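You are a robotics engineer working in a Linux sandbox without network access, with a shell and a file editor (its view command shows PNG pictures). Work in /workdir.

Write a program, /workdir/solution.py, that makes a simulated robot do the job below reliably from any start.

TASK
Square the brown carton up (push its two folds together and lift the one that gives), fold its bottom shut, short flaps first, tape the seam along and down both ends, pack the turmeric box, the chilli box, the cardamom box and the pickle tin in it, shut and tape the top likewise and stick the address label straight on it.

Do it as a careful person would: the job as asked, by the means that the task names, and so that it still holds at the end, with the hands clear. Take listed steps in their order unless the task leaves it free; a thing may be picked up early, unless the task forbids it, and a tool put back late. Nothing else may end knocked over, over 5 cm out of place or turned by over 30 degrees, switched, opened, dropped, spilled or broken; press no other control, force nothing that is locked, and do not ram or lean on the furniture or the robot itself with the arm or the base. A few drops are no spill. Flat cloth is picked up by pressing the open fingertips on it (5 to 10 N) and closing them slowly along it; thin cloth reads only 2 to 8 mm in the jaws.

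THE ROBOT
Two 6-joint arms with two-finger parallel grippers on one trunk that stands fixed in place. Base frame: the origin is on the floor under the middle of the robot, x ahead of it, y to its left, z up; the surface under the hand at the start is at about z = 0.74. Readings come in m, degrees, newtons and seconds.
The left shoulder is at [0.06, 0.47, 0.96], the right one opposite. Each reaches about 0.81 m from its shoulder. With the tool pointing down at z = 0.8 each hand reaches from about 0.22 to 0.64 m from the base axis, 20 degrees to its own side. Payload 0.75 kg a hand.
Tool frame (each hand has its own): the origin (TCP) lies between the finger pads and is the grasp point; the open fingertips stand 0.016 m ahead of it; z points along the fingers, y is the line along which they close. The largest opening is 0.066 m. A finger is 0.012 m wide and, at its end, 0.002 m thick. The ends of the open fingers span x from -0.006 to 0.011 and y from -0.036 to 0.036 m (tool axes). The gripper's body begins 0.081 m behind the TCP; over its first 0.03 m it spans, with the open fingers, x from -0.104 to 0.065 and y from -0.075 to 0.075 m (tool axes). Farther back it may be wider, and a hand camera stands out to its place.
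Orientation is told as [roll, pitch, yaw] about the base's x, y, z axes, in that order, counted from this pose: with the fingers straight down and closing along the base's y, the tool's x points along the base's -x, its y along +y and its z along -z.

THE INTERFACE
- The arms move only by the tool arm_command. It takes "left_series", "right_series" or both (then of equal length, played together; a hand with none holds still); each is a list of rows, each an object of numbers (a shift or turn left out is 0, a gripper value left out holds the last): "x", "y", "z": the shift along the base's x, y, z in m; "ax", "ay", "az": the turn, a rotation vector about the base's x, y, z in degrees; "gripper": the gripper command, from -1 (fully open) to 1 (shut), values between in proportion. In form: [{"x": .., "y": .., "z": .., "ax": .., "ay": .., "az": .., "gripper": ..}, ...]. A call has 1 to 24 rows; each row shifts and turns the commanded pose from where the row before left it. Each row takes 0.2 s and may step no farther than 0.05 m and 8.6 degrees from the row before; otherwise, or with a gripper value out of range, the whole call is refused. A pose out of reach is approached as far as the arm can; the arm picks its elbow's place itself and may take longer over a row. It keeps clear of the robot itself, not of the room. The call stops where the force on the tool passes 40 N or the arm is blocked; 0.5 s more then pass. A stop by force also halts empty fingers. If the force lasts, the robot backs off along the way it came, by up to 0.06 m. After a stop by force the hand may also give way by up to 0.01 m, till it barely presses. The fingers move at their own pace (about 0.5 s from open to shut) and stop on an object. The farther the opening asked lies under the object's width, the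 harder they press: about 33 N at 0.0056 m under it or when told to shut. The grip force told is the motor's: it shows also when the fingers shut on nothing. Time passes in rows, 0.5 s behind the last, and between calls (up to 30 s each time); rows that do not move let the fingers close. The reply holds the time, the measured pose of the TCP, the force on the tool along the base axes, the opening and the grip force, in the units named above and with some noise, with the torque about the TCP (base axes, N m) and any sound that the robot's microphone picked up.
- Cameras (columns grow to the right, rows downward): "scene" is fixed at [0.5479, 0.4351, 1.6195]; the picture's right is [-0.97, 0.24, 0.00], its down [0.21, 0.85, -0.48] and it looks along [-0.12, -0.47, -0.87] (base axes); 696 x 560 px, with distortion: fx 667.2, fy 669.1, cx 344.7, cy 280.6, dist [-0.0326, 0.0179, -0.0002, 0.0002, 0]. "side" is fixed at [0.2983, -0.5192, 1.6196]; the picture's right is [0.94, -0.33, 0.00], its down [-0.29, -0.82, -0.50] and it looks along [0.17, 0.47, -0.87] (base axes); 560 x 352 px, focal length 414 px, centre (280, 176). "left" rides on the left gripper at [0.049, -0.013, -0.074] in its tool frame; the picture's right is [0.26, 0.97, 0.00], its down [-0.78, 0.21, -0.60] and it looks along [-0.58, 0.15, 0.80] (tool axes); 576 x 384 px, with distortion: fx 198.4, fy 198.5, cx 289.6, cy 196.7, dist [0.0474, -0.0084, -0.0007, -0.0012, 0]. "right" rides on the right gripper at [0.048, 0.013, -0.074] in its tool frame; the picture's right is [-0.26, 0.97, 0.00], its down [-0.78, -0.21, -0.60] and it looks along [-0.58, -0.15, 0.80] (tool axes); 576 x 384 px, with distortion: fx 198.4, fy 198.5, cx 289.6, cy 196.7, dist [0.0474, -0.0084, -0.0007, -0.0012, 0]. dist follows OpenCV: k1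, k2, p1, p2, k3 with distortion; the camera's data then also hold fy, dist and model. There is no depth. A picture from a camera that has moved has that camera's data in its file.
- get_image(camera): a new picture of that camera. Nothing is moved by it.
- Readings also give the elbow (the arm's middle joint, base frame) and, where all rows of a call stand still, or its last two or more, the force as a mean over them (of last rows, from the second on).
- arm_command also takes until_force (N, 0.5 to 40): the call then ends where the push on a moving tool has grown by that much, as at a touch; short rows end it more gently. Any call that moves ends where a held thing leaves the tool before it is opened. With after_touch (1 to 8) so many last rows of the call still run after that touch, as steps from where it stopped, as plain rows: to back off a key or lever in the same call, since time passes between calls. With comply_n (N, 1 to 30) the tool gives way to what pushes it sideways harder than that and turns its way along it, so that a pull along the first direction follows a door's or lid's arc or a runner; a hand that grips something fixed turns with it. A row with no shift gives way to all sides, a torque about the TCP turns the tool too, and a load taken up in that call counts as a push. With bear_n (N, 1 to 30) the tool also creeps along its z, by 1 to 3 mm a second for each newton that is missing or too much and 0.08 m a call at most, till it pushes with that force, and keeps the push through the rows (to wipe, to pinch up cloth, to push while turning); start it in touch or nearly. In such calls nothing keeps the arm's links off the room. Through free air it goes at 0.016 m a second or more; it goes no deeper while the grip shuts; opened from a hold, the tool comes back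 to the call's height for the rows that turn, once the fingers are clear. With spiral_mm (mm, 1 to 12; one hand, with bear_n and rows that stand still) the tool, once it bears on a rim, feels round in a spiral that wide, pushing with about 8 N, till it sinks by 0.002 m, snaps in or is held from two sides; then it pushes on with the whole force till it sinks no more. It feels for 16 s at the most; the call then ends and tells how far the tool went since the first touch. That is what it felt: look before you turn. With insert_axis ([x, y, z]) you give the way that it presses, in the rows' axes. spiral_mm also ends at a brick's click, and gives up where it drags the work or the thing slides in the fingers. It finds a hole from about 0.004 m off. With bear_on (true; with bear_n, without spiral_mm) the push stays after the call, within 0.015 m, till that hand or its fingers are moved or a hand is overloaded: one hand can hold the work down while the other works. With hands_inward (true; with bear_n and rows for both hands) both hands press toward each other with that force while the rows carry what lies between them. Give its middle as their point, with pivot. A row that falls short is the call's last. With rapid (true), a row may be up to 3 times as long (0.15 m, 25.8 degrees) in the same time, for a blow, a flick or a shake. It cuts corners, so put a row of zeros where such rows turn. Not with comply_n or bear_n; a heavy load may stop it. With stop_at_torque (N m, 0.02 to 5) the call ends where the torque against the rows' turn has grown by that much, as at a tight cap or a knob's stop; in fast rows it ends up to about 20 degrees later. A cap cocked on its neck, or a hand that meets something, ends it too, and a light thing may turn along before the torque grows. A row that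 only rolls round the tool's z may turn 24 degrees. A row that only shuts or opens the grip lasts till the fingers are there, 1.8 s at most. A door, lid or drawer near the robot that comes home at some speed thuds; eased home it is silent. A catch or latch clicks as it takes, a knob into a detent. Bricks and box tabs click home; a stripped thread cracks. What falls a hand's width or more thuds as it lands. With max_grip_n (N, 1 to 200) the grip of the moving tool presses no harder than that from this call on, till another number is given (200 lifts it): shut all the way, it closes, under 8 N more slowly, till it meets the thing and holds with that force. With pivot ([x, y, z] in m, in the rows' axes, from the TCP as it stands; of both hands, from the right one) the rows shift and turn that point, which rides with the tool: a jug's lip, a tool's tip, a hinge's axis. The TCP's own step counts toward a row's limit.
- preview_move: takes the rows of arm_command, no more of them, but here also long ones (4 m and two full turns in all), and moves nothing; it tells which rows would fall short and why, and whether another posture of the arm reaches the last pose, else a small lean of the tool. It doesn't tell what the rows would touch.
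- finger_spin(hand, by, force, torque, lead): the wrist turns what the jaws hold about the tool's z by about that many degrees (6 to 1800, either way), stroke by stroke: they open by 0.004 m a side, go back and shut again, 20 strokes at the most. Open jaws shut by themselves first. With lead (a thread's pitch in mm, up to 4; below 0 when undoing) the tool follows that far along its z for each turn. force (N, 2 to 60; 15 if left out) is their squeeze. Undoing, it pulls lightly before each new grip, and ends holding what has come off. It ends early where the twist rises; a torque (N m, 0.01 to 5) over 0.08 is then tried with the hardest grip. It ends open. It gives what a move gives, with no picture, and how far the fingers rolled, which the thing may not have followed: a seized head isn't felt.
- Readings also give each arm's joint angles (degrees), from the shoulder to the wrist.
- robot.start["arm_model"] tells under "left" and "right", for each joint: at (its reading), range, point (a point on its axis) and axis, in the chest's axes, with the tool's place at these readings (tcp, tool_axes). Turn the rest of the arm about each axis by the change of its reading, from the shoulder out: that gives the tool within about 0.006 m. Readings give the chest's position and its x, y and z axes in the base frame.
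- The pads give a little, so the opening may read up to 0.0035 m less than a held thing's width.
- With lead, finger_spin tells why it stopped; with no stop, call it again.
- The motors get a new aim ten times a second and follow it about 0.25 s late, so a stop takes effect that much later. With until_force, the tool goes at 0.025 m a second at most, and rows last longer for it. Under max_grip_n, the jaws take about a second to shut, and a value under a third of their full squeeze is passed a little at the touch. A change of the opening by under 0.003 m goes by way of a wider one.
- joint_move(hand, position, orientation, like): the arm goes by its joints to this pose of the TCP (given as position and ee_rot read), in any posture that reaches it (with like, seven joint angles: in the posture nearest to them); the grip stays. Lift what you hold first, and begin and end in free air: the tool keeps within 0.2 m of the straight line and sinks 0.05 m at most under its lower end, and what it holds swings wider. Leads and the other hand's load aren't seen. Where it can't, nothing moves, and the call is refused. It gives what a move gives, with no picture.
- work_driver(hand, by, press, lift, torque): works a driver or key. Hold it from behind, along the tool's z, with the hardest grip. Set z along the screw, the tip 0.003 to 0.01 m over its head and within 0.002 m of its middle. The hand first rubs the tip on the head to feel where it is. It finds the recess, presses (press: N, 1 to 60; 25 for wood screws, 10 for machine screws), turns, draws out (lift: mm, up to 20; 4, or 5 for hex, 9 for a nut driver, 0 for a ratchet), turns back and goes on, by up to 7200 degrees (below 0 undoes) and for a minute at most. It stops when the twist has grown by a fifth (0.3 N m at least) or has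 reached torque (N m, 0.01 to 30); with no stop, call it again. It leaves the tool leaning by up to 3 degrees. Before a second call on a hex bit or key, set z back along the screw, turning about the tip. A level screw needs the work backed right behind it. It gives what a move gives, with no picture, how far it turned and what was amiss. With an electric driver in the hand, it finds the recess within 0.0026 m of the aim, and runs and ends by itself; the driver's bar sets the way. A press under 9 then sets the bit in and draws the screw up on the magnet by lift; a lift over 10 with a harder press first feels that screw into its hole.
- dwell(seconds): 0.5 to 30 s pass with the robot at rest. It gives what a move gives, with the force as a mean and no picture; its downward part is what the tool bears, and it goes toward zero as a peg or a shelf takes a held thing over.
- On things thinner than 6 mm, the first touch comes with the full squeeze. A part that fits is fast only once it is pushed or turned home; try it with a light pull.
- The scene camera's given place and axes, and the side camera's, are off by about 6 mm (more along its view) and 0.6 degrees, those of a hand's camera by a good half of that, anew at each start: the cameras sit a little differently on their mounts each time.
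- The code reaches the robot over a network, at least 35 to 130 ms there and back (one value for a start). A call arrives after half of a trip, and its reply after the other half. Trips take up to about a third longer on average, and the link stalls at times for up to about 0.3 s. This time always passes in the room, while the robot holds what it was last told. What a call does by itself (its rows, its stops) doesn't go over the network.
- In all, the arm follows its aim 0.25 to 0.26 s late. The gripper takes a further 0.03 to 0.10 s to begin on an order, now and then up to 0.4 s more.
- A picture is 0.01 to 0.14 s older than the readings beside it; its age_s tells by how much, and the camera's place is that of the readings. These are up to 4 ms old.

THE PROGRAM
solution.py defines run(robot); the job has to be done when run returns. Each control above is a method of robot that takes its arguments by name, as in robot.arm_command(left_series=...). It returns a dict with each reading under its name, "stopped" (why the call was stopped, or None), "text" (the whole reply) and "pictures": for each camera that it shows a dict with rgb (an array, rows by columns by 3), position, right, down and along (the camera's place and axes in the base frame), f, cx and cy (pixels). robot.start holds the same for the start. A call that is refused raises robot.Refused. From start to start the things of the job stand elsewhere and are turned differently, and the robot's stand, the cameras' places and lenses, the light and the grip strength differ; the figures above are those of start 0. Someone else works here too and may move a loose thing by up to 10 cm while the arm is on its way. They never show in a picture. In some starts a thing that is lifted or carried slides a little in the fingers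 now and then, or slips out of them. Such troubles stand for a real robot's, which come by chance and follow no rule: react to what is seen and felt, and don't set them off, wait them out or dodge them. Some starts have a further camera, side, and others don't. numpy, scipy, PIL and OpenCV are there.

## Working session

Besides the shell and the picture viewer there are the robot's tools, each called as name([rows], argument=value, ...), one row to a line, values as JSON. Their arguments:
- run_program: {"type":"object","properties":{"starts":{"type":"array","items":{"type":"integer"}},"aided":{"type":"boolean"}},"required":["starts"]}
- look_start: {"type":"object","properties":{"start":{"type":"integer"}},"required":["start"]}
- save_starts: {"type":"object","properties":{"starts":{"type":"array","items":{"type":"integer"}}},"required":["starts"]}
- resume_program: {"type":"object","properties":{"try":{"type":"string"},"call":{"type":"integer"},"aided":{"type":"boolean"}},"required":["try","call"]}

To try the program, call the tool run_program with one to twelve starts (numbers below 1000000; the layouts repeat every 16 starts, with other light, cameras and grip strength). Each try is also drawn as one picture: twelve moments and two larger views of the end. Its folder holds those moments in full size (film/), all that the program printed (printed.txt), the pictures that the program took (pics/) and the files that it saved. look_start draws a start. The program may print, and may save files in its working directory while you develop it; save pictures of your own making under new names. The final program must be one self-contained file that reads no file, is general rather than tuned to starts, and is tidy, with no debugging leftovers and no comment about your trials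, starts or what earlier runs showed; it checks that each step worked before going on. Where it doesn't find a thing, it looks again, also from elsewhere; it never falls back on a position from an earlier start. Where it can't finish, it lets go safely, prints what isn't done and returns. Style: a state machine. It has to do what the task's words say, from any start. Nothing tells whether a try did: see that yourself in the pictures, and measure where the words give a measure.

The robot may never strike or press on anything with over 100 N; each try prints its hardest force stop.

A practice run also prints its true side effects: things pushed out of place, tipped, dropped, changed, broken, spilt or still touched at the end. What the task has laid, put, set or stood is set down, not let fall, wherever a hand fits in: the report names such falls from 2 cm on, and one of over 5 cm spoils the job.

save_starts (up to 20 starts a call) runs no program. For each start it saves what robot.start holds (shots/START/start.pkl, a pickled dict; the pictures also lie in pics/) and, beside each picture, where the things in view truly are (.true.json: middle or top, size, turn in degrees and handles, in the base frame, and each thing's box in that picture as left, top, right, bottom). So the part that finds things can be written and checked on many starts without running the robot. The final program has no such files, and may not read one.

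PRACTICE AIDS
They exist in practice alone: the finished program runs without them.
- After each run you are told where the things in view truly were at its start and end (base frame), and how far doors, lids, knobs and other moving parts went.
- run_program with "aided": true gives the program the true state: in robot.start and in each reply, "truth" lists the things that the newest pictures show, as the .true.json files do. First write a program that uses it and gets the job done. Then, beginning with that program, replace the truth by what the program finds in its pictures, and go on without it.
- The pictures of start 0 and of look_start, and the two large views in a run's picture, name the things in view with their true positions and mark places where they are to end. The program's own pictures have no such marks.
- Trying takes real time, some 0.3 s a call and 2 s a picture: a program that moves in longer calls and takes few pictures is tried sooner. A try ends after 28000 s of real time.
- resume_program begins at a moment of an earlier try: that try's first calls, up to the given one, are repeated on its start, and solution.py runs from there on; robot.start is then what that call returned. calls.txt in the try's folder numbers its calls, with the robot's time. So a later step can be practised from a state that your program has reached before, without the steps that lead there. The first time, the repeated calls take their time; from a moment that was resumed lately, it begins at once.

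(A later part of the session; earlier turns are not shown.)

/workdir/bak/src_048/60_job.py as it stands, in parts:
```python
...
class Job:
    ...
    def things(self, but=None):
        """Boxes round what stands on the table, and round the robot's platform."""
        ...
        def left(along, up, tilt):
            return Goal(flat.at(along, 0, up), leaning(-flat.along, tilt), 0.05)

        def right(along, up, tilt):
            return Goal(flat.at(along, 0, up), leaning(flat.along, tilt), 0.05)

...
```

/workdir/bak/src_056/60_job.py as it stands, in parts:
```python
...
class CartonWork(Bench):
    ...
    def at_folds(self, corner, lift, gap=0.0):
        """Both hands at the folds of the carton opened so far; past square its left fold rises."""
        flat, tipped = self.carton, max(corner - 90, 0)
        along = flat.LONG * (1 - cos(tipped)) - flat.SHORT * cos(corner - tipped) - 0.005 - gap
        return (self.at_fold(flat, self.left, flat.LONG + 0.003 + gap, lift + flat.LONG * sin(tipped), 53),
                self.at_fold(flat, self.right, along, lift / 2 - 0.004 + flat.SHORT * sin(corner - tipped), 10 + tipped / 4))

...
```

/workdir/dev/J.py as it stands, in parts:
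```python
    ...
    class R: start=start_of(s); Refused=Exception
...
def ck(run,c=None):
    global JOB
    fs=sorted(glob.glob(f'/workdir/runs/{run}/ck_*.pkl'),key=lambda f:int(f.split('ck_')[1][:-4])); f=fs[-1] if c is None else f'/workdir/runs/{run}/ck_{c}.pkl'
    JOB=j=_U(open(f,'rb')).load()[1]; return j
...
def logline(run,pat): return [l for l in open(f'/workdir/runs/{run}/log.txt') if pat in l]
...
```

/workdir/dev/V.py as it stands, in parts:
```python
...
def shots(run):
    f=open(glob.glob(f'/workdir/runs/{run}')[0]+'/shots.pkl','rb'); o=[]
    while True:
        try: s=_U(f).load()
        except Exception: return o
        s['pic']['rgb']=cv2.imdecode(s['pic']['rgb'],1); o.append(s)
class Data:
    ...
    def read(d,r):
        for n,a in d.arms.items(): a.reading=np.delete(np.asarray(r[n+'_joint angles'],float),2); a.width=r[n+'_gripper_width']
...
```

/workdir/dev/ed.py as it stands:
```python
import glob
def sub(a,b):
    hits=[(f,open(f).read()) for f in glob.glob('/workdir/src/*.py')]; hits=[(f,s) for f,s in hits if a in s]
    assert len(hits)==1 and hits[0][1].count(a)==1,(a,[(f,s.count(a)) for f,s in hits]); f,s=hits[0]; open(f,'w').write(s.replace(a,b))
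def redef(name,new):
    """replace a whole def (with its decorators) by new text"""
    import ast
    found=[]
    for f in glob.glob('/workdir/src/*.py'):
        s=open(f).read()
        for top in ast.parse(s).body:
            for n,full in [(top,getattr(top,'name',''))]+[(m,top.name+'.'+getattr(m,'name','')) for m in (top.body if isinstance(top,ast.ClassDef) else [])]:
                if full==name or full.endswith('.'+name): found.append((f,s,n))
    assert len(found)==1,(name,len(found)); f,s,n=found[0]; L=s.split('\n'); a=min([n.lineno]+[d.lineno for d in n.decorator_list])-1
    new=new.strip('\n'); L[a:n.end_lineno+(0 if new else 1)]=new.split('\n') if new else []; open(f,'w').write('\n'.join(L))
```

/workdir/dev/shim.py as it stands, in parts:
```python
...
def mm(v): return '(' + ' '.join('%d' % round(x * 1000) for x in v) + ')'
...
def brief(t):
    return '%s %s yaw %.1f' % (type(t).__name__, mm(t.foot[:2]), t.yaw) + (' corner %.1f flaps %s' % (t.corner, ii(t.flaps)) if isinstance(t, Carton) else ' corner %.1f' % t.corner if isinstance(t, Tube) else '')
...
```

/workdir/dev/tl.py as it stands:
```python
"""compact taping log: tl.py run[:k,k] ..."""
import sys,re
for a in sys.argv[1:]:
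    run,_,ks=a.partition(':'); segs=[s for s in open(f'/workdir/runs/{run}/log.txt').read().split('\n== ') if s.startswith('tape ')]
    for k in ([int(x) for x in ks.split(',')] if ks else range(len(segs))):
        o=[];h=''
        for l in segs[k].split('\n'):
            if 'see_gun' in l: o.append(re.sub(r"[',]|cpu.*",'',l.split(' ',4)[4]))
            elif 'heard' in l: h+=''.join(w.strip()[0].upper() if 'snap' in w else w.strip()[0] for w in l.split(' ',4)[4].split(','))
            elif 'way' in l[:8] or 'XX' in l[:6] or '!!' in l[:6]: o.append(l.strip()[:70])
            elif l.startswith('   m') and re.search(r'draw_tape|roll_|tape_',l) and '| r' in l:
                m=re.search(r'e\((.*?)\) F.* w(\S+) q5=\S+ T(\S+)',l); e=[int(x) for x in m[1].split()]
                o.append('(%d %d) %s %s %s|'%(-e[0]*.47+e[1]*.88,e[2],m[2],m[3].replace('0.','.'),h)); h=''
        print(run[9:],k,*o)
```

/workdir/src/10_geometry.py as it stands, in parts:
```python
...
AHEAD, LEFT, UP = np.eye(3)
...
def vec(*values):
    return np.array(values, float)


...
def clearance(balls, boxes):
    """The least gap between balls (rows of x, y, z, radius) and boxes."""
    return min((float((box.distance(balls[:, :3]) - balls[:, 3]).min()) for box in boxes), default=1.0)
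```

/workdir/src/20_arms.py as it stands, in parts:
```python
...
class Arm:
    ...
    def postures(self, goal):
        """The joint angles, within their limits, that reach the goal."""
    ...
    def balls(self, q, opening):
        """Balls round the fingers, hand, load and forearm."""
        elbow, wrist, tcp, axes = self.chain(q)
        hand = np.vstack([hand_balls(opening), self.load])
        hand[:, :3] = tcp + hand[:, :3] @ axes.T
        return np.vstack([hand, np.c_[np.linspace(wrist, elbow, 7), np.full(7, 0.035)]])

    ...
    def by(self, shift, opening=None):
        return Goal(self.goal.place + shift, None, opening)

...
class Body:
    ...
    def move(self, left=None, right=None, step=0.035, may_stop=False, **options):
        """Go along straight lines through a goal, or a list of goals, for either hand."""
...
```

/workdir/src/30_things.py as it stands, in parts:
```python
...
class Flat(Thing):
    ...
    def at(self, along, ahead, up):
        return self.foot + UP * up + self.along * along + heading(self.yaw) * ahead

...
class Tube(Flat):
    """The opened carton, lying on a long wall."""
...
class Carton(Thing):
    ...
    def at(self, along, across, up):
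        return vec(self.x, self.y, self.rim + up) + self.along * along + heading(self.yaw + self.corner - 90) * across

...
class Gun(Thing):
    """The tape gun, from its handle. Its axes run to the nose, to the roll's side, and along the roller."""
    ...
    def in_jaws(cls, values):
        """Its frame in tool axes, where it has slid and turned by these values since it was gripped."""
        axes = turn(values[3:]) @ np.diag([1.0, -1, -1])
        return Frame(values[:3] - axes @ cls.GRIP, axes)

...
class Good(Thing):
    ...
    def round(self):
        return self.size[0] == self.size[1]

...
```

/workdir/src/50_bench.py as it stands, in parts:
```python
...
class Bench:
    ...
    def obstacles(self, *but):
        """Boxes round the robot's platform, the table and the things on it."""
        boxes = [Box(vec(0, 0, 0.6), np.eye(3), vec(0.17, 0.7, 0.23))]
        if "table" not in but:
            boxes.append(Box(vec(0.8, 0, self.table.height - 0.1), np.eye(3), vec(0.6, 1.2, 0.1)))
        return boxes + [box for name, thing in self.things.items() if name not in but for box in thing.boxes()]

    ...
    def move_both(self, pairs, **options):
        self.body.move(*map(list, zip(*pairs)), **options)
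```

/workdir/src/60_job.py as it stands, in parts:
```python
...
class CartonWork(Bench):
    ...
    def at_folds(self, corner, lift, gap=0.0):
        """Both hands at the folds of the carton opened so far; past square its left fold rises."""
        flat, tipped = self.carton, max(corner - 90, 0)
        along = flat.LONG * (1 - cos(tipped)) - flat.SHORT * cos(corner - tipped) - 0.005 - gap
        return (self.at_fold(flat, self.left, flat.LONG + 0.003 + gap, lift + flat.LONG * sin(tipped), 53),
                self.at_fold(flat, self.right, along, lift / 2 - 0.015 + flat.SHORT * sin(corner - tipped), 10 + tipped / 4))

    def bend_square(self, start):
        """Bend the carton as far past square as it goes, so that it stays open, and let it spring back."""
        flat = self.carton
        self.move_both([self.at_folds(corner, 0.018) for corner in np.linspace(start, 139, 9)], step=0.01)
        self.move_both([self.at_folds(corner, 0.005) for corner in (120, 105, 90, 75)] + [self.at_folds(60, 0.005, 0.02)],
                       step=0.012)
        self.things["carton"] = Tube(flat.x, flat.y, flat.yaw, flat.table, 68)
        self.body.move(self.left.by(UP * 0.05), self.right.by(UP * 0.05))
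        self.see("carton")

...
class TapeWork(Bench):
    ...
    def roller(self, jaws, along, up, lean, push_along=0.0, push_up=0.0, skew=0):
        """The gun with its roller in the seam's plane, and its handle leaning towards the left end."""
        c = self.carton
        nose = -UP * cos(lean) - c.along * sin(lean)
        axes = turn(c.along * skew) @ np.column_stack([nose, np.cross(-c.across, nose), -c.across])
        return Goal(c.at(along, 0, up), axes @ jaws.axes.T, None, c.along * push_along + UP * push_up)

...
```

```bash
cd /workdir; for s in 15 14 2; do echo $s; grep -h "  X \|!!" runs/058_start$s/log.txt | cut -c5-150; done
```

```text
15
opened L (245 19) (235 18) R (-152 80) (-122 75) [-12 1] F(122 9)t4 b(-30 91)=148 l(167 59)=31 r(-74 40)=31
40 L (248 17) (243 18) R (-144 105) (-135 103) [-4 -6] F(124 14)t2 b(-21 107)=147 l(173 64)=32 r(-70 57)=32
52 L (248 18) (243 18) R (-120 129) (-109 129) [-4 -4] F(123 10)t3 b(4 135)=132 l(185 79)=47 r(-57 66)=47
64 L (248 18) (243 18) R (-88 149) (-78 148) [-2 -4] F(124 9)t4 b(35 158)=117 l(202 92)=62 r(-41 75)=62
77 L (249 17) (243 18) R (-56 164) (-43 160) [-4 0] F(124 9)t4 b(68 173)=105 l(217 100)=74 r(-26 82)=74
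89 L (248 18) (243 18) R (-15 173) (-6 164) [-7 16] F(124 9)t4 b(109 182)=90 l(238 105)=89 r(-5 87)=89
101 L (247 65) (243 67) R (-5 174) (0 164) [-1 17] F(122 25)t12 b(116 198)=80 l(239 136)=99 r(0 87)=99
114 L (246 114) (243 117) R (12 173) (16 164) [-3 17] F(119 35)t17 b(130 208)=69 l(241 155)=110 r(8 87)=110
126 L (245 160) (243 161) R (39 169) (42 164) [-2 8] F(112 51)t25 b(152 219)=51 l(243 184)=128 r(21 85)=128
139 L (250 184) (243 199) R (51 166) (78 164) [-14 13] F(111 55)t27 b(162 220)=45 l(246 192)=135 r(29 84)=135
back120 L (246 121) (243 125) R (28 172) (27 157) [3 11] F(119 41)t19 b(146 212)=61 l(247 166)=118 r(18 87)=118
back105 L (250 63) (243 67) R (1 174) (3 158) [0 13] F(122 14)t6 b(125 188)=82 l(245 114)=97 r(2 88)=97
back90 L (244 18) (243 5) R (-11 175) (-5 157) [-4 10] F(116 1)t0 b(115 174)=90 l(238 88)=89 r(-7 88)=89
back75 L (241 19) (243 5) R (-58 166) (-49 152) [-1 11] F(116 1)t0 b(68 167)=106 l(213 85)=73 r(-31 84)=73
back60 L (257 18) (263 5) R (-114 133) (-110 135) [0 4] F(127 1)t0 b(21 138)=128 l(196 70)=51 r(-47 68)=51
end L (263 59) (263 55) R (-112 186) (-110 185) [0 -4] F(127 1)t0 b(21 138)=128 l(196 70)=51 r(-47 68)=51
14
opened L (247 7) (235 18) R (-150 80) (-122 75) [-9 0] F(127 4)t1 b(-23 87)=151 l(172 50)=28 r(-69 41)=28
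40 L (250 15) (243 18) R (-146 102) (-135 103) [-2 -4] F(129 15)t5 b(-20 100)=153 l(176 56)=27 r(-67 59)=27
52 L (251 14) (243 18) R (-123 130) (-109 129) [-4 -4] F(129 12)t5 b(3 129)=138 l(188 72)=41 r(-55 69)=41
64 L (251 14) (243 18) R (-92 151) (-78 148) [-4 -3] F(129 10)t4 b(35 155)=122 l(204 86)=57 r(-39 79)=57
77 L (251 14) (243 18) R (-59 166) (-43 160) [-5 0] F(129 9)t4 b(66 171)=109 l(220 95)=70 r(-24 85)=70
89 L (251 15) (243 18) R (-18 172) (-6 164) [-6 5] F(129 9)t3 b(110 181)=93 l(241 103)=86 r(-2 88)=86
101 L (247 64) (243 67) R (-7 173) (0 164) [-2 12] F(127 28)t13 b(118 201)=80 l(241 141)=99 r(3 88)=99
114 L (245 114) (243 117) R (8 173) (16 164) [-1 16] F(125 35)t16 b(130 209)=71 l(245 156)=108 r(10 88)=108
126 L (243 160) (243 161) R (36 170) (42 164) [-3 9] F(118 52)t25 b(153 222)=52 l(246 187)=127 r(25 87)=127
139 L (247 186) (243 199) R (51 167) (78 164) [-13 8] F(116 59)t28 b(162 225)=45 l(247 198)=135 r(32 85)=135
back120 L (246 122) (243 125) R (20 160) (27 157) [2 -1] F(77 12)t5 b(147 171)=61 l(233 101)=118 r(-10 82)=118
back105 L (247 65) (243 67) R (0 159) (3 158) [3 -1] F(71 2)t0 b(132 164)=69 l(223 82)=110 r(-20 84)=110
back90 L (245 7) (243 5) R (-10 159) (-5 157) [-2 -4] F(71 2)t0 b(122 168)=72 l(219 84)=107 r(-25 85)=107
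back75 L (245 7) (243 5) R (-52 154) (-49 152) [3 2] F(71 2)t0 b(82 175)=86 l(198 88)=93 r(-46 89)=93
back60 L (263 7) (263 5) R (-112 133) (-110 135) [1 3] F(71 2)t0 b(42 173)=99 l(179 88)=80 r(-65 87)=80
end L (261 58) (263 55) R (-111 185) (-110 185) [0 -4] F(71 2)t0 b(42 173)=99 l(179 88)=80 r(-65 87)=80
2
opened L (257 6) (231 18) R (-140 79) (-114 75) [-17 3] F(131 6)t1 b(-18 92)=149 l(177 54)=30 r(-64 44)=30
40 L (252 14) (243 18) R (-142 104) (-135 103) [-3 -5] F(127 19)t1 b(-18 111)=149 l(175 64)=30 r(-67 66)=30
52 L (253 14) (243 18) R (-118 130) (-109 129) [-4 -4] F(128 15)t1 b(7 139)=135 l(188 79)=44 r(-54 76)=44
64 L (253 13) (243 18) R (-85 148) (-78 148) [-3 -4] F(127 11)t3 b(40 161)=118 l(205 92)=61 r(-39 80)=61
77 L (253 14) (243 18) R (-53 158) (-43 160) [-6 4] F(128 10)t4 b(72 175)=105 l(221 101)=74 r(-22 84)=74
89 L (253 14) (243 18) R (-13 163) (-6 164) [-5 6] F(127 11)t4 b(113 184)=91 l(242 106)=89 r(-1 89)=89
101 L (248 64) (243 67) R (-3 163) (0 164) [2 6] F(124 34)t15 b(119 207)=76 l(239 151)=103 r(4 90)=103
114 L (249 112) (243 117) R (8 160) (16 164) [-2 3] F(123 38)t17 b(130 212)=70 l(243 161)=109 r(10 90)=109
126 L (246 160) (243 161) R (33 158) (42 164) [-6 0] F(128 62)t29 b(146 234)=54 l(243 206)=125 r(30 89)=125
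139 L (249 198) (243 199) R (59 155) (78 164) [-10 1] F(144 79)t40 b(158 251)=45 l(245 241)=135 r(57 89)=135
back120 L (248 123) (243 125) R (21 156) (27 158) [3 -1] F(72 16)t6 b(147 172)=57 l(230 106)=122 r(-11 82)=122
back105 L (247 66) (243 67) R (0 157) (3 157) [3 -1] F(71 3)t0 b(129 166)=70 l(222 84)=109 r(-22 85)=109
back90 L (245 6) (243 5) R (-10 157) (-5 157) [-4 1] F(71 3)t0 b(119 170)=73 l(217 86)=106 r(-27 87)=106
back75 L (245 6) (243 5) R (-50 153) (-49 152) [2 2] F(71 3)t0 b(79 176)=87 l(197 90)=92 r(-47 90)=92
back60 L (265 7) (263 5) R (-112 135) (-110 135) [2 0] F(71 3)t0 b(35 173)=102 l(175 88)=77 r(-69 87)=77
end L (263 57) (263 55) R (-111 185) (-110 185) [0 -4] F(71 3)t0 b(34 172)=102 l(175 88)=77 r(-69 87)=77
```

```bash
cd /workdir; python3 - <<'P'
exec(open('/workdir/dev/ed.py').read())
sub("lift / 2 - 0.015 + flat.SHORT","lift / 2 - 0.004 + flat.SHORT")
sub('''        self.move_both([self.at_folds(corner, 0.005) for corner in (120, 105, 90, 75)] + [self.at_folds(60, 0.005, 0.02)],
                       step=0.012)
        self.things["carton"] = Tube(flat.x, flat.y, flat.yaw, flat.table, 68)
        self.body.move(self.left.by(UP * 0.05), self.right.by(UP * 0.05))
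''','''        self.move_both([self.at_folds(corner, 0.006) for corner in (120, 105, 90, 80)], step=0.012)
        self.things["carton"] = Tube(flat.x, flat.y, flat.yaw, flat.table, 72)
        self.body.move([self.left.by(flat.along * 0.02 + UP * up) for up in (0, 0.05)],
                       [self.right.by(-flat.along * 0.02 + UP * up) for up in (0.008, 0.05)], step=0.012)
''')
P
echo "--3"; awk '/== stand/{n++} n==1' runs/057_start3/log.txt | head -4 | cut -c1-220; grep -B2 -m1 "== judge" runs/057_start3/log.txt | cut -c1-170
echo "--1"; awk '/== turn/{n++} n==1' runs/057_start1/log.txt | grep -v "carry_carton" | tail -n +2 | awk '/== recover/{exit} 1' | tail -22| cut -c1-175
echo "--4"; grep -B4 -m1 XX runs/057_start4/log.txt | cut -c1-200;  grep -B7 -m1 "XX.*chilli" runs/057_start4/log.txt | cut -c1-200; grep "chilli" runs/057_start4/log.txt | cut -c1-170 | grep -v XX
echo "--11"; grep -B9 -A10 -m1 "XX" runs/057_start11/log.txt | cut -c1-200
```

```text
--3
== stand call 122 t 185.4 cpu 13
  !! arm_command 125 195.0 stopped in row 14 (left hand): the force on the tool passed its limit at 51 N (the readings are from after the stop); the commanded pose is now the me | 
  XX Trouble('the left arm was stopped on its way') ['stand:1886', 'stand_up:1506', 'carry_carton:1483', 'reach_both:1223', 'reach:1210', 'approach:524', 'swing:480']
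== recover call 125 t 195.0 cpu 13
   m 118 bend_square:1471 | l (455 71 798) e(-4 -3 3) F[7 -4 -6] w50.0 q5=53 T0.03 | r (418 -293 926) e(7 3 0) F[1 1 -4] w50.1 q5=62 T-0.04
  see 122 carton moved 9.2 Tube (440 -189) yaw -5.9 corner 70.6 sup 0.70 n 381 doubt (4 5) cpu 0.7  | true (449 -69 742) y-95.0 t0 lw=71
== judge_opening call 122 t 185.4 cpu 13
--1
   m 373 lift_good:1255 | l (473 130 750) e(1 0 2) F[1 -2 4] w49.6 q5=53 T0.03
   m 374 lift_good:1261 | l (475 128 816) e(3 -1 3) F[0 0 -6] w49.6 q5=61 T-0.06
   a 377 put_down:1266 l (412 32 798) e(-1 2 -1) [59 52 56 -21 72 94] 2.6s
   m 378 put_down:1267 | l (412 30 750) e(-2 1 4) F[-2 3 4] w49.6 q5=66 T0.05
   m 379 put_down:1270 | l (412 30 748) e(-1 0 2) F[2 -3 2] w65.9 q5=65 T0.11
   m 380 put_down:1271 | l (413 27 814) e(0 -2 1) F[1 -1 -4] w65.9 q5=74 T-0.10
== pack call 380 t 587.3 cpu 31
   a 384 lift_good:1248 r (391 13 816) e(3 -2 2) [59 39 80 -20 40 48] 6.1s
  see 387 chilli box moved 2.7 Good (408 27) yaw 31.5 sup 0.84 n 128 doubt (7 5) cpu 0.0  | true (407 24 757) y31.0 t0
   m 388 lift_good:1252 | r (401 22 786) e(1 -1 2) F[-7 -9 3] w65.8 q5=37 T0.07
   m 389 lift_good:1254 | r (400 22 751) e(0 0 2) F[-4 -5 3] w65.8 q5=33 T-0.03
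   m 390 lift_good:1255 | r (401 22 750) e(1 0 2) F[-1 -3 4] w49.4 q5=33 T0.00
   m 391 lift_good:1261 | r (402 23 815) e(2 1 1) F[0 2 -7] w49.4 q5=41 T0.06
   a 394 put_inside:1342 r (466 -173 961) e(-1 0 -3) [29 9 102 25 39 -76] 5.5s
  see 398 carton moved 134.8 Carton (472 -317) yaw 14.7 corner 90.8 flaps [1 -1 0 1] sup 0.96 n 364 doubt (4 6) cpu 0.8  | true (551 -300 792) y-76.0 t90 bbf=90 fbf=90 lbf=89 
   a 401 put_inside:1342 r (494 -262 967) e(0 -1 3) [12 10 100 40 54 -113] 4.4s
  see 405 carton moved 1.2 Carton (472 -317) yaw 15.0 corner 91.3 flaps [0 -1 0 1] sup 0.71 n 269 doubt (4 5) cpu 0.8  | true (551 -300 792) y-76.0 t90 bbf=90 fbf=90 lbf=89 lw
   m 406 put_inside:1343 | r (490 -262 894) e(-3 -1 0) F[0 0 2] w49.4 q5=45 T0.04
   m 408 put_inside:1345 | r (499 -247 767) e(1 -3 3) F[-4 -2 4] w49.4 q5=32 T0.02
   m 409 put_inside:1352 | r (499 -247 765) e(1 -3 2) F[-6 -2 3] w62.7 q5=32 T-0.02
   m 410 put_inside:1353 | r (498 -256 967) e(0 1 3) F[0 1 -5] w62.3 q5=54 T-0.02
== pack call 410 t 624.5 cpu 33
--4
   m 212 crease_long_flap:1563 | l (418 -102 948) e(2 5 3) F[3 -2 5] w2.6 q5=-40 T-0.31
   m 213 fold_long_flaps:1573 | l (433 -95 973) e(-2 2 -2) F[-2 1 -1] w3.0 q5=-37 T0.04
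   m 214 fold_long_flaps:1574 | l (432 -96 974) e(-3 1 -1) F[0 0 -5] w24.9 q5=-37 T0.01
   m 215 fold_long_flaps:1575 | l (400 -47 978) e(-7 -2 4) F[6 -6 -4] w24.9 q5=-45 T-0.06
  XX Trouble('the left arm has no way to the carton') ['shut:1900', 'fold_long_flaps:1579', 'approach:522']
   a 401 put_down:1266 l (397 34 797) e(1 -1 -1) [51 50 59 3 72 77] 2.2s
   m 402 put_down:1267 | l (396 38 748) e(0 2 2) F[-1 1 4] w49.2 q5=65 T-0.08
   m 403 put_down:1270 | l (396 39 746) e(0 3 0) F[2 -3 2] w66.0 q5=65 T0.04
   m 404 put_down:1271 | l (397 37 813) e(0 1 0) F[0 0 -5] w66.0 q5=73 T-0.01
== pack call 404 t 619.8 cpu 51
   a 408 lift_good:1248 r (376 24 815) e(1 -1 0) [62 40 78 -23 42 55] 6.6s
  see 411 chilli box NOT SURE Good (434 19) yaw 27.0 sup 0.11 n 18 doubt (39 16) cpu 0.2  | true (476 -6 757) y27.0 t0
  XX Trouble('the chilli box is not in sight') ['pack:1944', 'lift_good:1249', 'see:1192']
  found chilli box Good (439 159) yaw 25.3 sup 0.84 n 652 doubt (2 2) cpu 0.8
    chilli box Good (438 159) yaw 25.3 
  squaring_site 42 ('Flat (467 -224) yaw -3.6', ['turmeric box', 'chilli box', 'cardamom box']) cpu 0.2
  see 48 chilli box moved 0.4 Good (439 159) yaw 25.0 sup 0.90 n 159 doubt (3 3) cpu 0.0  | true (438 157 757) y25.0 t0
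  see 394 chilli box moved 0.3 Good (418 180) yaw 26.7 sup 0.89 n 157 doubt (3 3) cpu 0.0  | true (417 178 757) y27.0 t0
  see 411 chilli box NOT SURE Good (434 19) yaw 27.0 sup 0.11 n 18 doubt (39 16) cpu 0.2  | true (476 -6 757) y27.0 t0
  see 441 chilli box NOT SURE Good (413 8) yaw 26.9 sup 0.09 n 15 doubt (178 91) cpu 0.2  | true (476 -6 757) y27.0 t0
  see 471 chilli box NOT SURE Good (435 20) yaw 27.0 sup 0.12 n 19 doubt (49 23) cpu 0.2  | true (476 -6 757) y27.0 t0
--11
   m 336 put_inside:1352 | r (486 -159 767) e(0 0 1) F[-5 -3 3] w62.4 q5=11 T-0.04
   m 337 put_inside:1353 | r (484 -169 968) e(1 2 2) F[1 0 -5] w62.4 q5=36 T-0.04
== pack call 337 t 574.7 cpu 31
   a 341 lift_good:1248 l (454 149 815) e(1 0 0) [52 48 67 -33 79 120] 5.4s
  see 344 chilli box moved 0.6 Good (461 160) yaw 55.5 sup 0.84 n 163 doubt (3 4) cpu 0.0  | true (466 156 757) y-124.0 t0
   m 345 lift_good:1252 | l (465 170 791) e(-1 2 4) F[1 -1 3] w65.9 q5=74 T0.07
   m 347 lift_good:1254 | l (467 165 754) e(2 -2 2) F[-1 2 3] w65.9 q5=71 T0.06
   m 348 lift_good:1255 | l (467 165 754) e(2 -2 2) F[-2 4 4] w49.2 q5=71 T0.08
   m 349 lift_good:1261 | l (468 165 815) e(2 -2 -2) F[0 0 -6] w49.2 q5=77 T-0.11
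  XX Refused('it found no way there; nothing moved') ['pack:1946', 'hand_over:1331', 'relocate:1299', 'put_down:1266', 'approach:524', 'swing:478', 'by_joints:496', 'f:2036', 'call:67', '_answer:53']
== recover call 350 t 594.5 cpu 31
   m 352 let_go:1980 | r (323 -449 1155) e(0 -2 0) F[4 2 4] w66.2 q5=79 T0.09
   m 353 let_go:1975 | l (621 0 1115) e(9 -9 -10) F[-12 10 -7] w49.2 q5=46 T-0.06
   a 356 put_down:1266 l (468 172 800) e(3 5 -2) [50 49 69 -33 76 119] 5.3s
   m 357 put_down:1267 | l (473 170 765) e(8 3 15) F[-8 9 16] w49.9 q5=72 T0.19
   m 358 put_down:1270 | l (469 169 752) e(4 2 2) F[-2 1 3] w66.0 q5=71 T-0.07
   m 359 put_down:1271 | l (468 171 817) e(3 4 0) F[0 0 -4] w66.0 q5=77 T-0.07
   m 360 let_go:1980 | l (468 170 819) e(3 3 2) F[0 0 -5] w66.0 q5=77 T-0.05
   m 361 let_go:1982 | l (445 133 873) e(5 1 1) F[-1 1 -4] w66.0 q5=88 T-0.12
== pack call 381 t 631.0 cpu 50
```

```bash
cd /workdir; grep -B3 -A14 -m1 '!!' runs/057_start0/log.txt | cut -c1-330; sed -n 392,396p runs/057_start1/calls.txt | cut -c1-100; cat > /tmp/a.py <<'P'
exec(open('/workdir/dev/J.py').read())
for s,k in ((2,1),(2,2),(6,1),(6,2),(6,3),(12,2),(12,3),(14,1)):
    run='057_start%d'%s; c0=int(logline(run,'== tape')[k].split()[3]); j=ck(run,c0); c=j.carton; R=j.right; jaws=Gun.in_jaws(vec(0,0,0,0,6,0)); R.point=jaws.at(Gun.ROLLER); R.weight=4
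    o=[]
    for lean,skew in ((80,0),(74,0),(74,8),(72,14),(66,14),(54,8)):
        g=j.roller(jaws,.139,-.04,lean,0,0,skew); q=[q for q in R.postures(g) if q[4]<0][0]; P=j.obstacles()[:1]
        o.append(mm([clearance(R.balls(q,.022),P),clearance(R.balls(q-R.offset,.022),P)]))
    print(s,k,brief(c)[:30],*o,R.offset.round(1))
P
python3 /tmp/a.py; python3 - <<'P'
exec(open('/workdir/dev/J.py').read())
S=shots('057_start3'); ims=[]
import glob
print([ (s['call'],s['camera']) for s in S if 118<s['call']<135])
S4=shots('057_start4'); ims=[cv2.resize(s['pic']['rgb'],(520,380)) for s in S4 if 409<=s['call']<=411]
f=sorted(glob.glob('/workdir/runs/057_start3/film/*')); print([x.split('/')[-1] for x in f])
ims+=[cv2.resize(cv2.imread(x)[...,::-1],(520,380)) for x in f[-3:]]
cv2.imwrite('/workdir/v/a.png',np.vstack([np.hstack(ims[:3]),np.hstack(ims[3:])])[...,::-1])
P
```

```text
   m 345 draw_tape:1729 | l (459 -4 982) e(1 -1 3) F[11 -7 0] w10.6 q5=68 T-0.06
  heard 347 snap
  heard 349 thud
  !! arm_command 350 584.6 stopped in row 1 (right hand): the held thing left the tool; the commanded pose is now the measured one | 
  XX Trouble('the right arm was stopped on its way') ['tape:1912', 'put_gun_back:1647', 'swing:480']
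== recover call 350 t 584.6 cpu 25
   m 352 let_go:1980 | r (564 -489 1183) e(0 2 -3) F[2 1 2] w20.1 q5=7 T-0.09
   m 353 let_go:1982 | r (489 -482 1198) e(-6 2 0) F[7 0 3] w20.1 q5=11 T0.07
   m 354 let_go:1980 | l (324 448 1156) e(1 1 1) F[3 -1 4] w30.5 q5=82 T-0.09
== check_tape call 374 t 608.1 cpu 43
   a 377 tape_gaps:1736 l (356 -69 992) e(0 1 -1) [60 23 81 2 35 3] 23.5s
   a 380 tape_gaps:1736 r (483 -295 992) e(-1 1 -1) [6 30 68 38 103 -110] 5.5s
  see 384 carton moved 0.9 Carton (420 -184) yaw 29.6 corner 90.0 flaps [88 91 93 89] sup 0.76 n 575 doubt (2 3) cpu 0.1  | true (335 -224 876) y-60.0 t90 bbf=90 fbf=90 lbf=90 lw=88 rbf=91
    tint right [5 -9 0] - - - - 26 30
    tint left [-5 9 0] - - 2 0 1 3
    tint left [0 0 10] 47 56 55 56 59 58 61 60 63 63 61 63 62 62 65 64 64 59
    tint right [0 0 10] 28 36 41 45 47 50 52 49 50 52 49 49 47 47 47 46 47 -
    tint scene [0 0 10] 57 47 40 35 31 28 25 23 21 18 13 10 9 8 9 9 - -
392 607.4 s arm_command
393 608.3 s arm_command
394 609.0 s arm_command
395 609.1 s get_image
396 609.1 s get_image
2 1 Carton (418 -189) yaw 25.9 cor (-5 -6) (11 3) (19 8) (28 19) (43 35) (65 57) [-1.  -0.2 -0.1  3.4 -0.9  0.6]
2 2 Carton (430 -200) yaw 29.1 cor (-5 -6) (11 1) (16 6) (26 17) (41 33) (64 56) [-1.  -0.2 -0.1  3.4 -0.9  0.6]
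6 1 Carton (409 -189) yaw 26.4 cor (-5 -4) (3 11) (8 14) (19 24) (35 39) (59 61) [ 0.9  0.   0.1 -0.3 -1.3  1.7]
6 2 Carton (410 -188) yaw 26.4 cor (-5 -4) (4 11) (8 15) (19 24) (35 39) (59 61) [ 0.9  0.   0.1 -0.3 -1.3  1.7]
6 3 Carton (409 -186) yaw 26.5 cor (-5 -4) (3 10) (7 14) (18 23) (34 38) (58 60) [ 0.9  0.   0.1 -0.3 -1.3  1.7]
12 2 Carton (408 -190) yaw 26.3 cor (-8 -10) (2 -7) (6 0) (16 14) (32 31) (56 56) [-1.1  0.1  0.2  2.6  1.2  0.4]
12 3 Carton (419 -201) yaw 29.8 cor (-8 -13) (-1 -11) (2 -3) (13 11) (30 29) (54 55) [-1.1  0.1  0.2  2.6  1.2  0.4]
14 1 Carton (408 -190) yaw 25.7 cor (-4 -4) (5 10) (10 13) (21 23) (37 38) (60 60) [ 0.6 -0.   0.  -1.7 -1.2  0.7]
[(119, 'left'), (120, 'right'), (121, 'scene'), (122, 'side')]
['00_0s.png', '01_25s.png', '02_54s.png', '03_80s.png', '04_97s.png', '05_136s.png', '06_147s.png', '07_196s.png', '08_227s.png', '09_279s.png', '10_340s.png', '11_368s.png']
```

View /workdir/v/a.png

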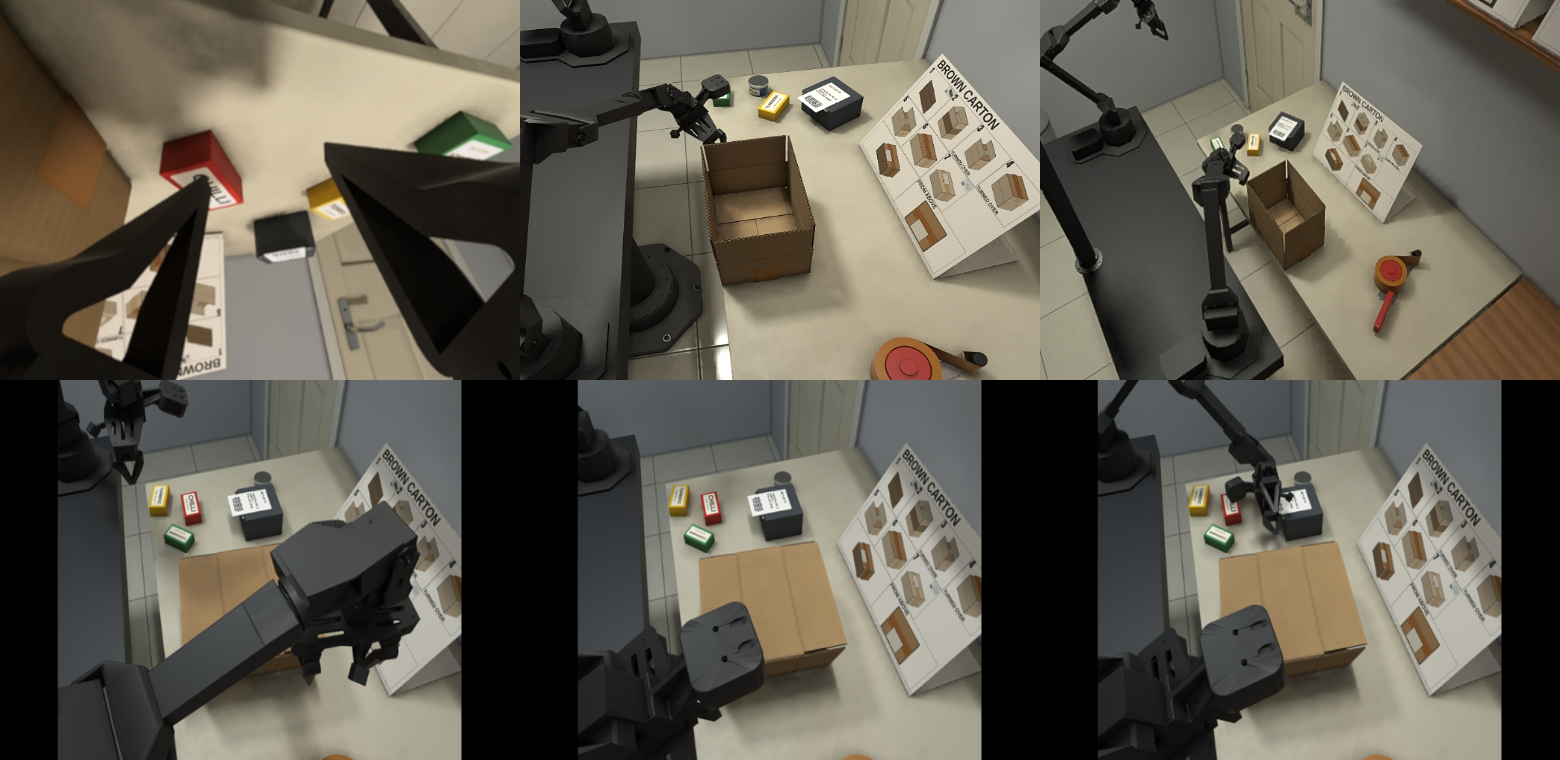

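```bash
cd /workdir; python3 dev/tl.py 057_start0:2; sed -n 345,351p runs/057_start0/calls.txt | tr '\n' ';'; sed -n '/^class Fit/,/^def fit/p' src/40_sight.py; sed -n '/^class Eyes/,/def calibrate/p' src/40_sight.py
```

```text
0 2 ((187 35 -12) [-1 1 1])  (0 -2) 21.6 -.43 rrr| (-7 5) 21.6 .10 | (-10 1) 21.6 .43 | (-10 1) 21.6 .18 rr| (-10 1) 21.6 .15 rrr| way 0 (-52 33) 23.2 -1.19 rr| (-12 -2) 22.0 .27 rrr| !! arm_command 350 584.6 stopped in row 1 (right hand): the held thing XX Trouble('the right arm was stopped on its way') ['tape:1912', 'put_
345 573.5 s arm_command;346 577.7 s arm_command;347 581.8 s arm_command;348 582.5 s arm_command;349 583.9 s joint_move;350 584.6 s arm_command;351 585.7 s dwell;class Fit(namedtuple("Fit", "values doubt support count")):
    """Values with their standard errors; the share of the outline in plain view, and the points, that lie on edges."""

    @property
    def merit(self):
        return self.count * self.support

    @property
    def sure(self):
        return self.support > (0.35 if self.count > 120 else 0.5) and self.count >= 20 and self.doubt[:2].max() < 0.003


def fit(build, start, spread, views, reaches, guess=None):
class Eyes:
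    """The cameras, and finding things with them."""
    CELL = 0.004  # of the maps that are searched

    def __init__(self, body):
        self.body = body
        arms = {arm.name: arm for arm in body.arms}
        self.cameras = {name: Camera(name, arms.get(name))
                        for name in sorted({"scene", *arms, *body.robot.start["pictures"]})}

    def look(self, *arms, fixed=True):
        """New views from the hands of these arms and from the fixed cameras."""
        return [View(camera, self.body.robot.get_image(camera=name)["pictures"][name])
                for name, camera in self.cameras.items() if (camera.arm in arms if camera.arm else fixed)]

    def balance(self, views, points):
        for camera in self.cameras.values():
            camera.balance(views, points)

    def grid(self, area, height):
        x, y = np.meshgrid(*[np.arange(low, high, self.CELL) for low, high in area])
        return np.dstack([x, y, np.full(x.shape, height)])

    @staticmethod
    def overlay(views, points, kind):
        """What the views agree on at a grid of points: a colour, and edges as numbers of twice their slope's angle."""
        colour, edges, plain, held = 0, 0, 0.3, 0.5
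        for view in views:
            pixels = view.project(points)
            colours, inside = view.colours(pixels), view.holds(pixels)
            weight = inside * (1 if kind in ("tin", "paper") else 1 - view.likeness("dark", colours))
            down, across = np.gradient(np.log(colours + 20), axis=(0, 1))
            edge = np.sum((across + 1j * down) ** 2, axis=2)
            colour, plain = colour + weight * view.likeness(kind, colours), plain + weight
            edges, held = edges + inside * edge / (np.abs(edge) + 0.01), held + inside
        return colour / plain - 0.3 * ramp(plain, 0.3, 1), edges / held

    def find_table(self, things, views):
        """The table's near and left edge: the plainest straight lines beyond the things on it."""
        height, near, left = things[0].table, min(thing.x for thing in things), max(thing.y for thing in things)
        points = self.grid(((0.16, near - 0.01), (-0.7, left)), height)
        lines = self.overlay(views, points, "card")[1].real.mean(axis=0)
        near = points[0, lines.argmax(), 0] if lines.max() > 0.2 else near - 0.03
        points = self.grid(((near, near + 0.2), (left + 0.02, left + 0.3)), height)
        lines = -self.overlay(views, points, "card")[1].real.mean(axis=1)
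        return Table(height, near, points[lines.argmax(), 0, 1] if lines.max() > 0.12 else left + 0.03)

    def guesses(self, thing, views, others=()):
        """Where the views, laid over each other at the thing's height, show its colour and outline; best first."""
        kind, patch = thing.patch()
        points = self.grid(thing.AREA, patch.middle[2] + (0 if kind == "card" else patch.half[2]))
        colour, edges = self.overlay(views, points, kind)
        free = np.all([box.distance(points) > 0.01 for box in others] + [points[..., 0] > 0], axis=0)
        reach = self.CELL * (norm(patch.half[:2]) // self.CELL + 3)
        near, found = self.grid([(-reach, reach + 1e-6)] * 2, 0), []
        for yaw in thing.YAWS:
            turned = replace(thing, x=0, y=0, yaw=yaw)
            patch = turned.patch()[1]
            face = ramp(-patch._replace(middle=NONE, half=patch.half + UP).distance(near), -self.CELL, self.CELL)
            down, across = np.gradient(face)
            rim = (across + 1j * down) ** 2
            score = free * (cv2.filter2D(colour, -1, face / face.sum()) / 2 + (
                cv2.filter2D(edges.real, -1, rim.real) + cv2.filter2D(edges.imag, -1, rim.imag)) / np.abs(rim).sum())
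            x, y, _ = points[np.unravel_index(score.argmax(), score.shape)] - patch.middle
            found.append((score.max(), replace(turned, x=x, y=y)))
        return [guess for _, guess in sorted(found, key=lambda item: -item[0])]

    @staticmethod
    def refine(thing, views, reaches=(0.016, 0.008, 0.004)):
        found = fit(lambda values: thing.with_values(values).solids(), thing.values, thing.spread, views, reaches)
        return thing.with_values(found.values), found

    def search(self, thing, views, others=()):
        """The thing where it fits the views best, and that fit."""
        near, found = self.refine(thing, views)
        if found.sure and found.support > 0.75:
            return near, found
        fits = [self.refine(guess, views, (0.03, 0.016, 0.008, 0.004))
                for guess in [thing] + self.guesses(thing, views, others)[:7]]
        far, best = max(fits, key=lambda pair: pair[1].merit)
        if best.merit < 1.1 * found.merit:
            return near, found
        return replace(far, yaw=thing.yaw + wrap(far.yaw - thing.yaw, 180)), best

    def calibrate(self, things, views, reaches):
```

```bash
cd /workdir; sed -n '/def outline(self, solids)/,/^class Fit/p' src/40_sight.py | tail -n +9; sed -n '/^def fit/,/^class Eyes/p' src/40_sight.py
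```

```text
            out *= (np.sign(np.sum(out * (points - solid.middle), axis=1)) / np.linalg.norm(out, axis=1))[:, None]
            free = self.holds(self.project(points))
            for other_kind, other in solids:
                if other is not solid and other_kind == kind:
                    free &= ~other.hit(self.place, points + out * 0.001)
            found.append((np.full(free.sum(), index), local[free], points[free], tangents[free], out[free]))
        return [np.concatenate(column) for column in zip(*found)]

    def find_edges(self, solids, reach):
        """Look across the solids' outline, as far as `reach`, for where their colour ends."""
        solid, local, points, tangents, out = self.outline(solids)
        if not len(solid):
            return Marks(solid, local, local[:, :2], local[:, :2], local[:, 0], 0)
        pixels = self.project(points)
        normals = (self.project(points + tangents * 1e-4) - pixels)[:, ::-1] * vec(1, -1)
        normals /= np.linalg.norm(normals, axis=1, keepdims=True) + 1e-12
        scale = np.sum((self.project(points + out * 1e-4) - pixels) * normals, axis=1) / 1e-4
        normals, scale = normals * np.sign(scale)[:, None], np.abs(scale)
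        stride = normals * np.maximum(0.5, reach * scale / 12)[:, None]
        colours = self.colours(pixels[:, None] + np.arange(-18, 19)[:, None] * stride[:, None])
        like, dark = np.zeros(colours.shape[:2]), self.likeness("dark", colours)
        kinds = np.array([kind for kind, _ in solids])[solid]
        for kind in set(kinds):
            like[kinds == kind] = self.likeness(kind, colours[kinds == kind])
        steps = np.arange(-12, 13)
        fall = np.stack([like[:, k + 13:k + 18].mean(axis=1) - like[:, k + 19:k + 24].mean(axis=1) for k in steps], 1)
        shiny = np.log(colours[kinds == "tin"] + 20)  # shows any colour, so any sharp step counts
        fall[kinds == "tin"] = np.tanh(np.linalg.norm(shiny[:, 4:-8] - shiny[:, 8:-4], axis=2) / 0.4)
        best = np.argmax(fall - np.abs(steps) / 60, axis=1)
        rows, window = np.arange(len(best))[:, None], best[:, None] + np.arange(13)
        near = colours[rows, window]
        contrast = near[:, :4].mean(axis=1) - near[:, -4:].mean(axis=1)
        slope = np.maximum(np.einsum("nkc,nc->nk", near[:, 1:-3] - near[:, 3:-1], contrast), 0) ** 2 + 1e-6
        pixels = pixels + stride * (steps[best] + slope @ np.arange(-4, 5) / slope.sum(axis=1))[:, None]
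        within, without = dark[:, 12:18].mean(axis=1), dark[:, 19:25].mean(axis=1)
        clear = np.select([kinds == "paper", kinds == "tin"], [within < 0.8, without < 0.5], within + without < 0.5)
        good = (fall[rows[:, 0], best] > 0.4) & self.holds(pixels)
        good &= (kinds == "paper") | (dark[rows, window[:, 8:]].mean(axis=1) < 0.4)
        return Marks(solid[good], local[good], pixels[good], normals[good], np.hypot(0.5, scale[good] * 0.0008),
                     int(np.sum(clear | good)))

    def misfit(self, solids, marks):
        """How far the solids' outline lies from the marks, in standard errors."""
        middles, spans = (np.array(column)[marks.solid] for column in zip(*[(s.middle, s.axes * s.half) for _, s in solids]))
        pixels = self.project(middles + np.einsum("nij,nj->ni", spans, marks.local))
        return np.sum((pixels - marks.pixels) * marks.normals, axis=1) / marks.sigma


class Fit(namedtuple("Fit", "values doubt support count")):
def fit(build, start, spread, views, reaches, guess=None):
    """Adjust the values that `build` makes coloured solids from, till their outlines lie on edges in the views."""
    start, spread = np.asarray(start, float), np.asarray(spread, float)
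    moved = np.zeros(len(start)) if guess is None else (guess - start) / spread
    for reach in reaches:
        solids = build(start + moved * spread)
        marks = [view.find_edges(solids, reach) for view in views]

        def misfit(change):
            changed = build(start + (moved + change) * spread)
            return np.concatenate([view.misfit(changed, m) for view, m in zip(views, marks)])
        errors, change = misfit(0), np.zeros(len(start))
        slopes = np.column_stack([(misfit(d) - errors) / 0.01 for d in np.eye(len(start)) * 0.01])
        for tolerance in np.geomspace(reach / 0.0015, max(1.5, reach / 0.008), 6):
            weights = 0.15 / (1 + ((errors + slopes @ change) / tolerance) ** 2) ** 2
            normal = (slopes.T * weights) @ slopes + np.eye(len(start))
            change = -np.linalg.solve(normal, (slopes.T * weights) @ errors + moved)
        moved += change
    count = int(np.sum(np.abs(errors + slopes @ change) < 2.5))
    return Fit(start + moved * spread, np.sqrt(np.diag(np.linalg.inv(normal))) * spread,
               count / (sum(m.tried for m in marks) + 5), count)



class Eyes:
```

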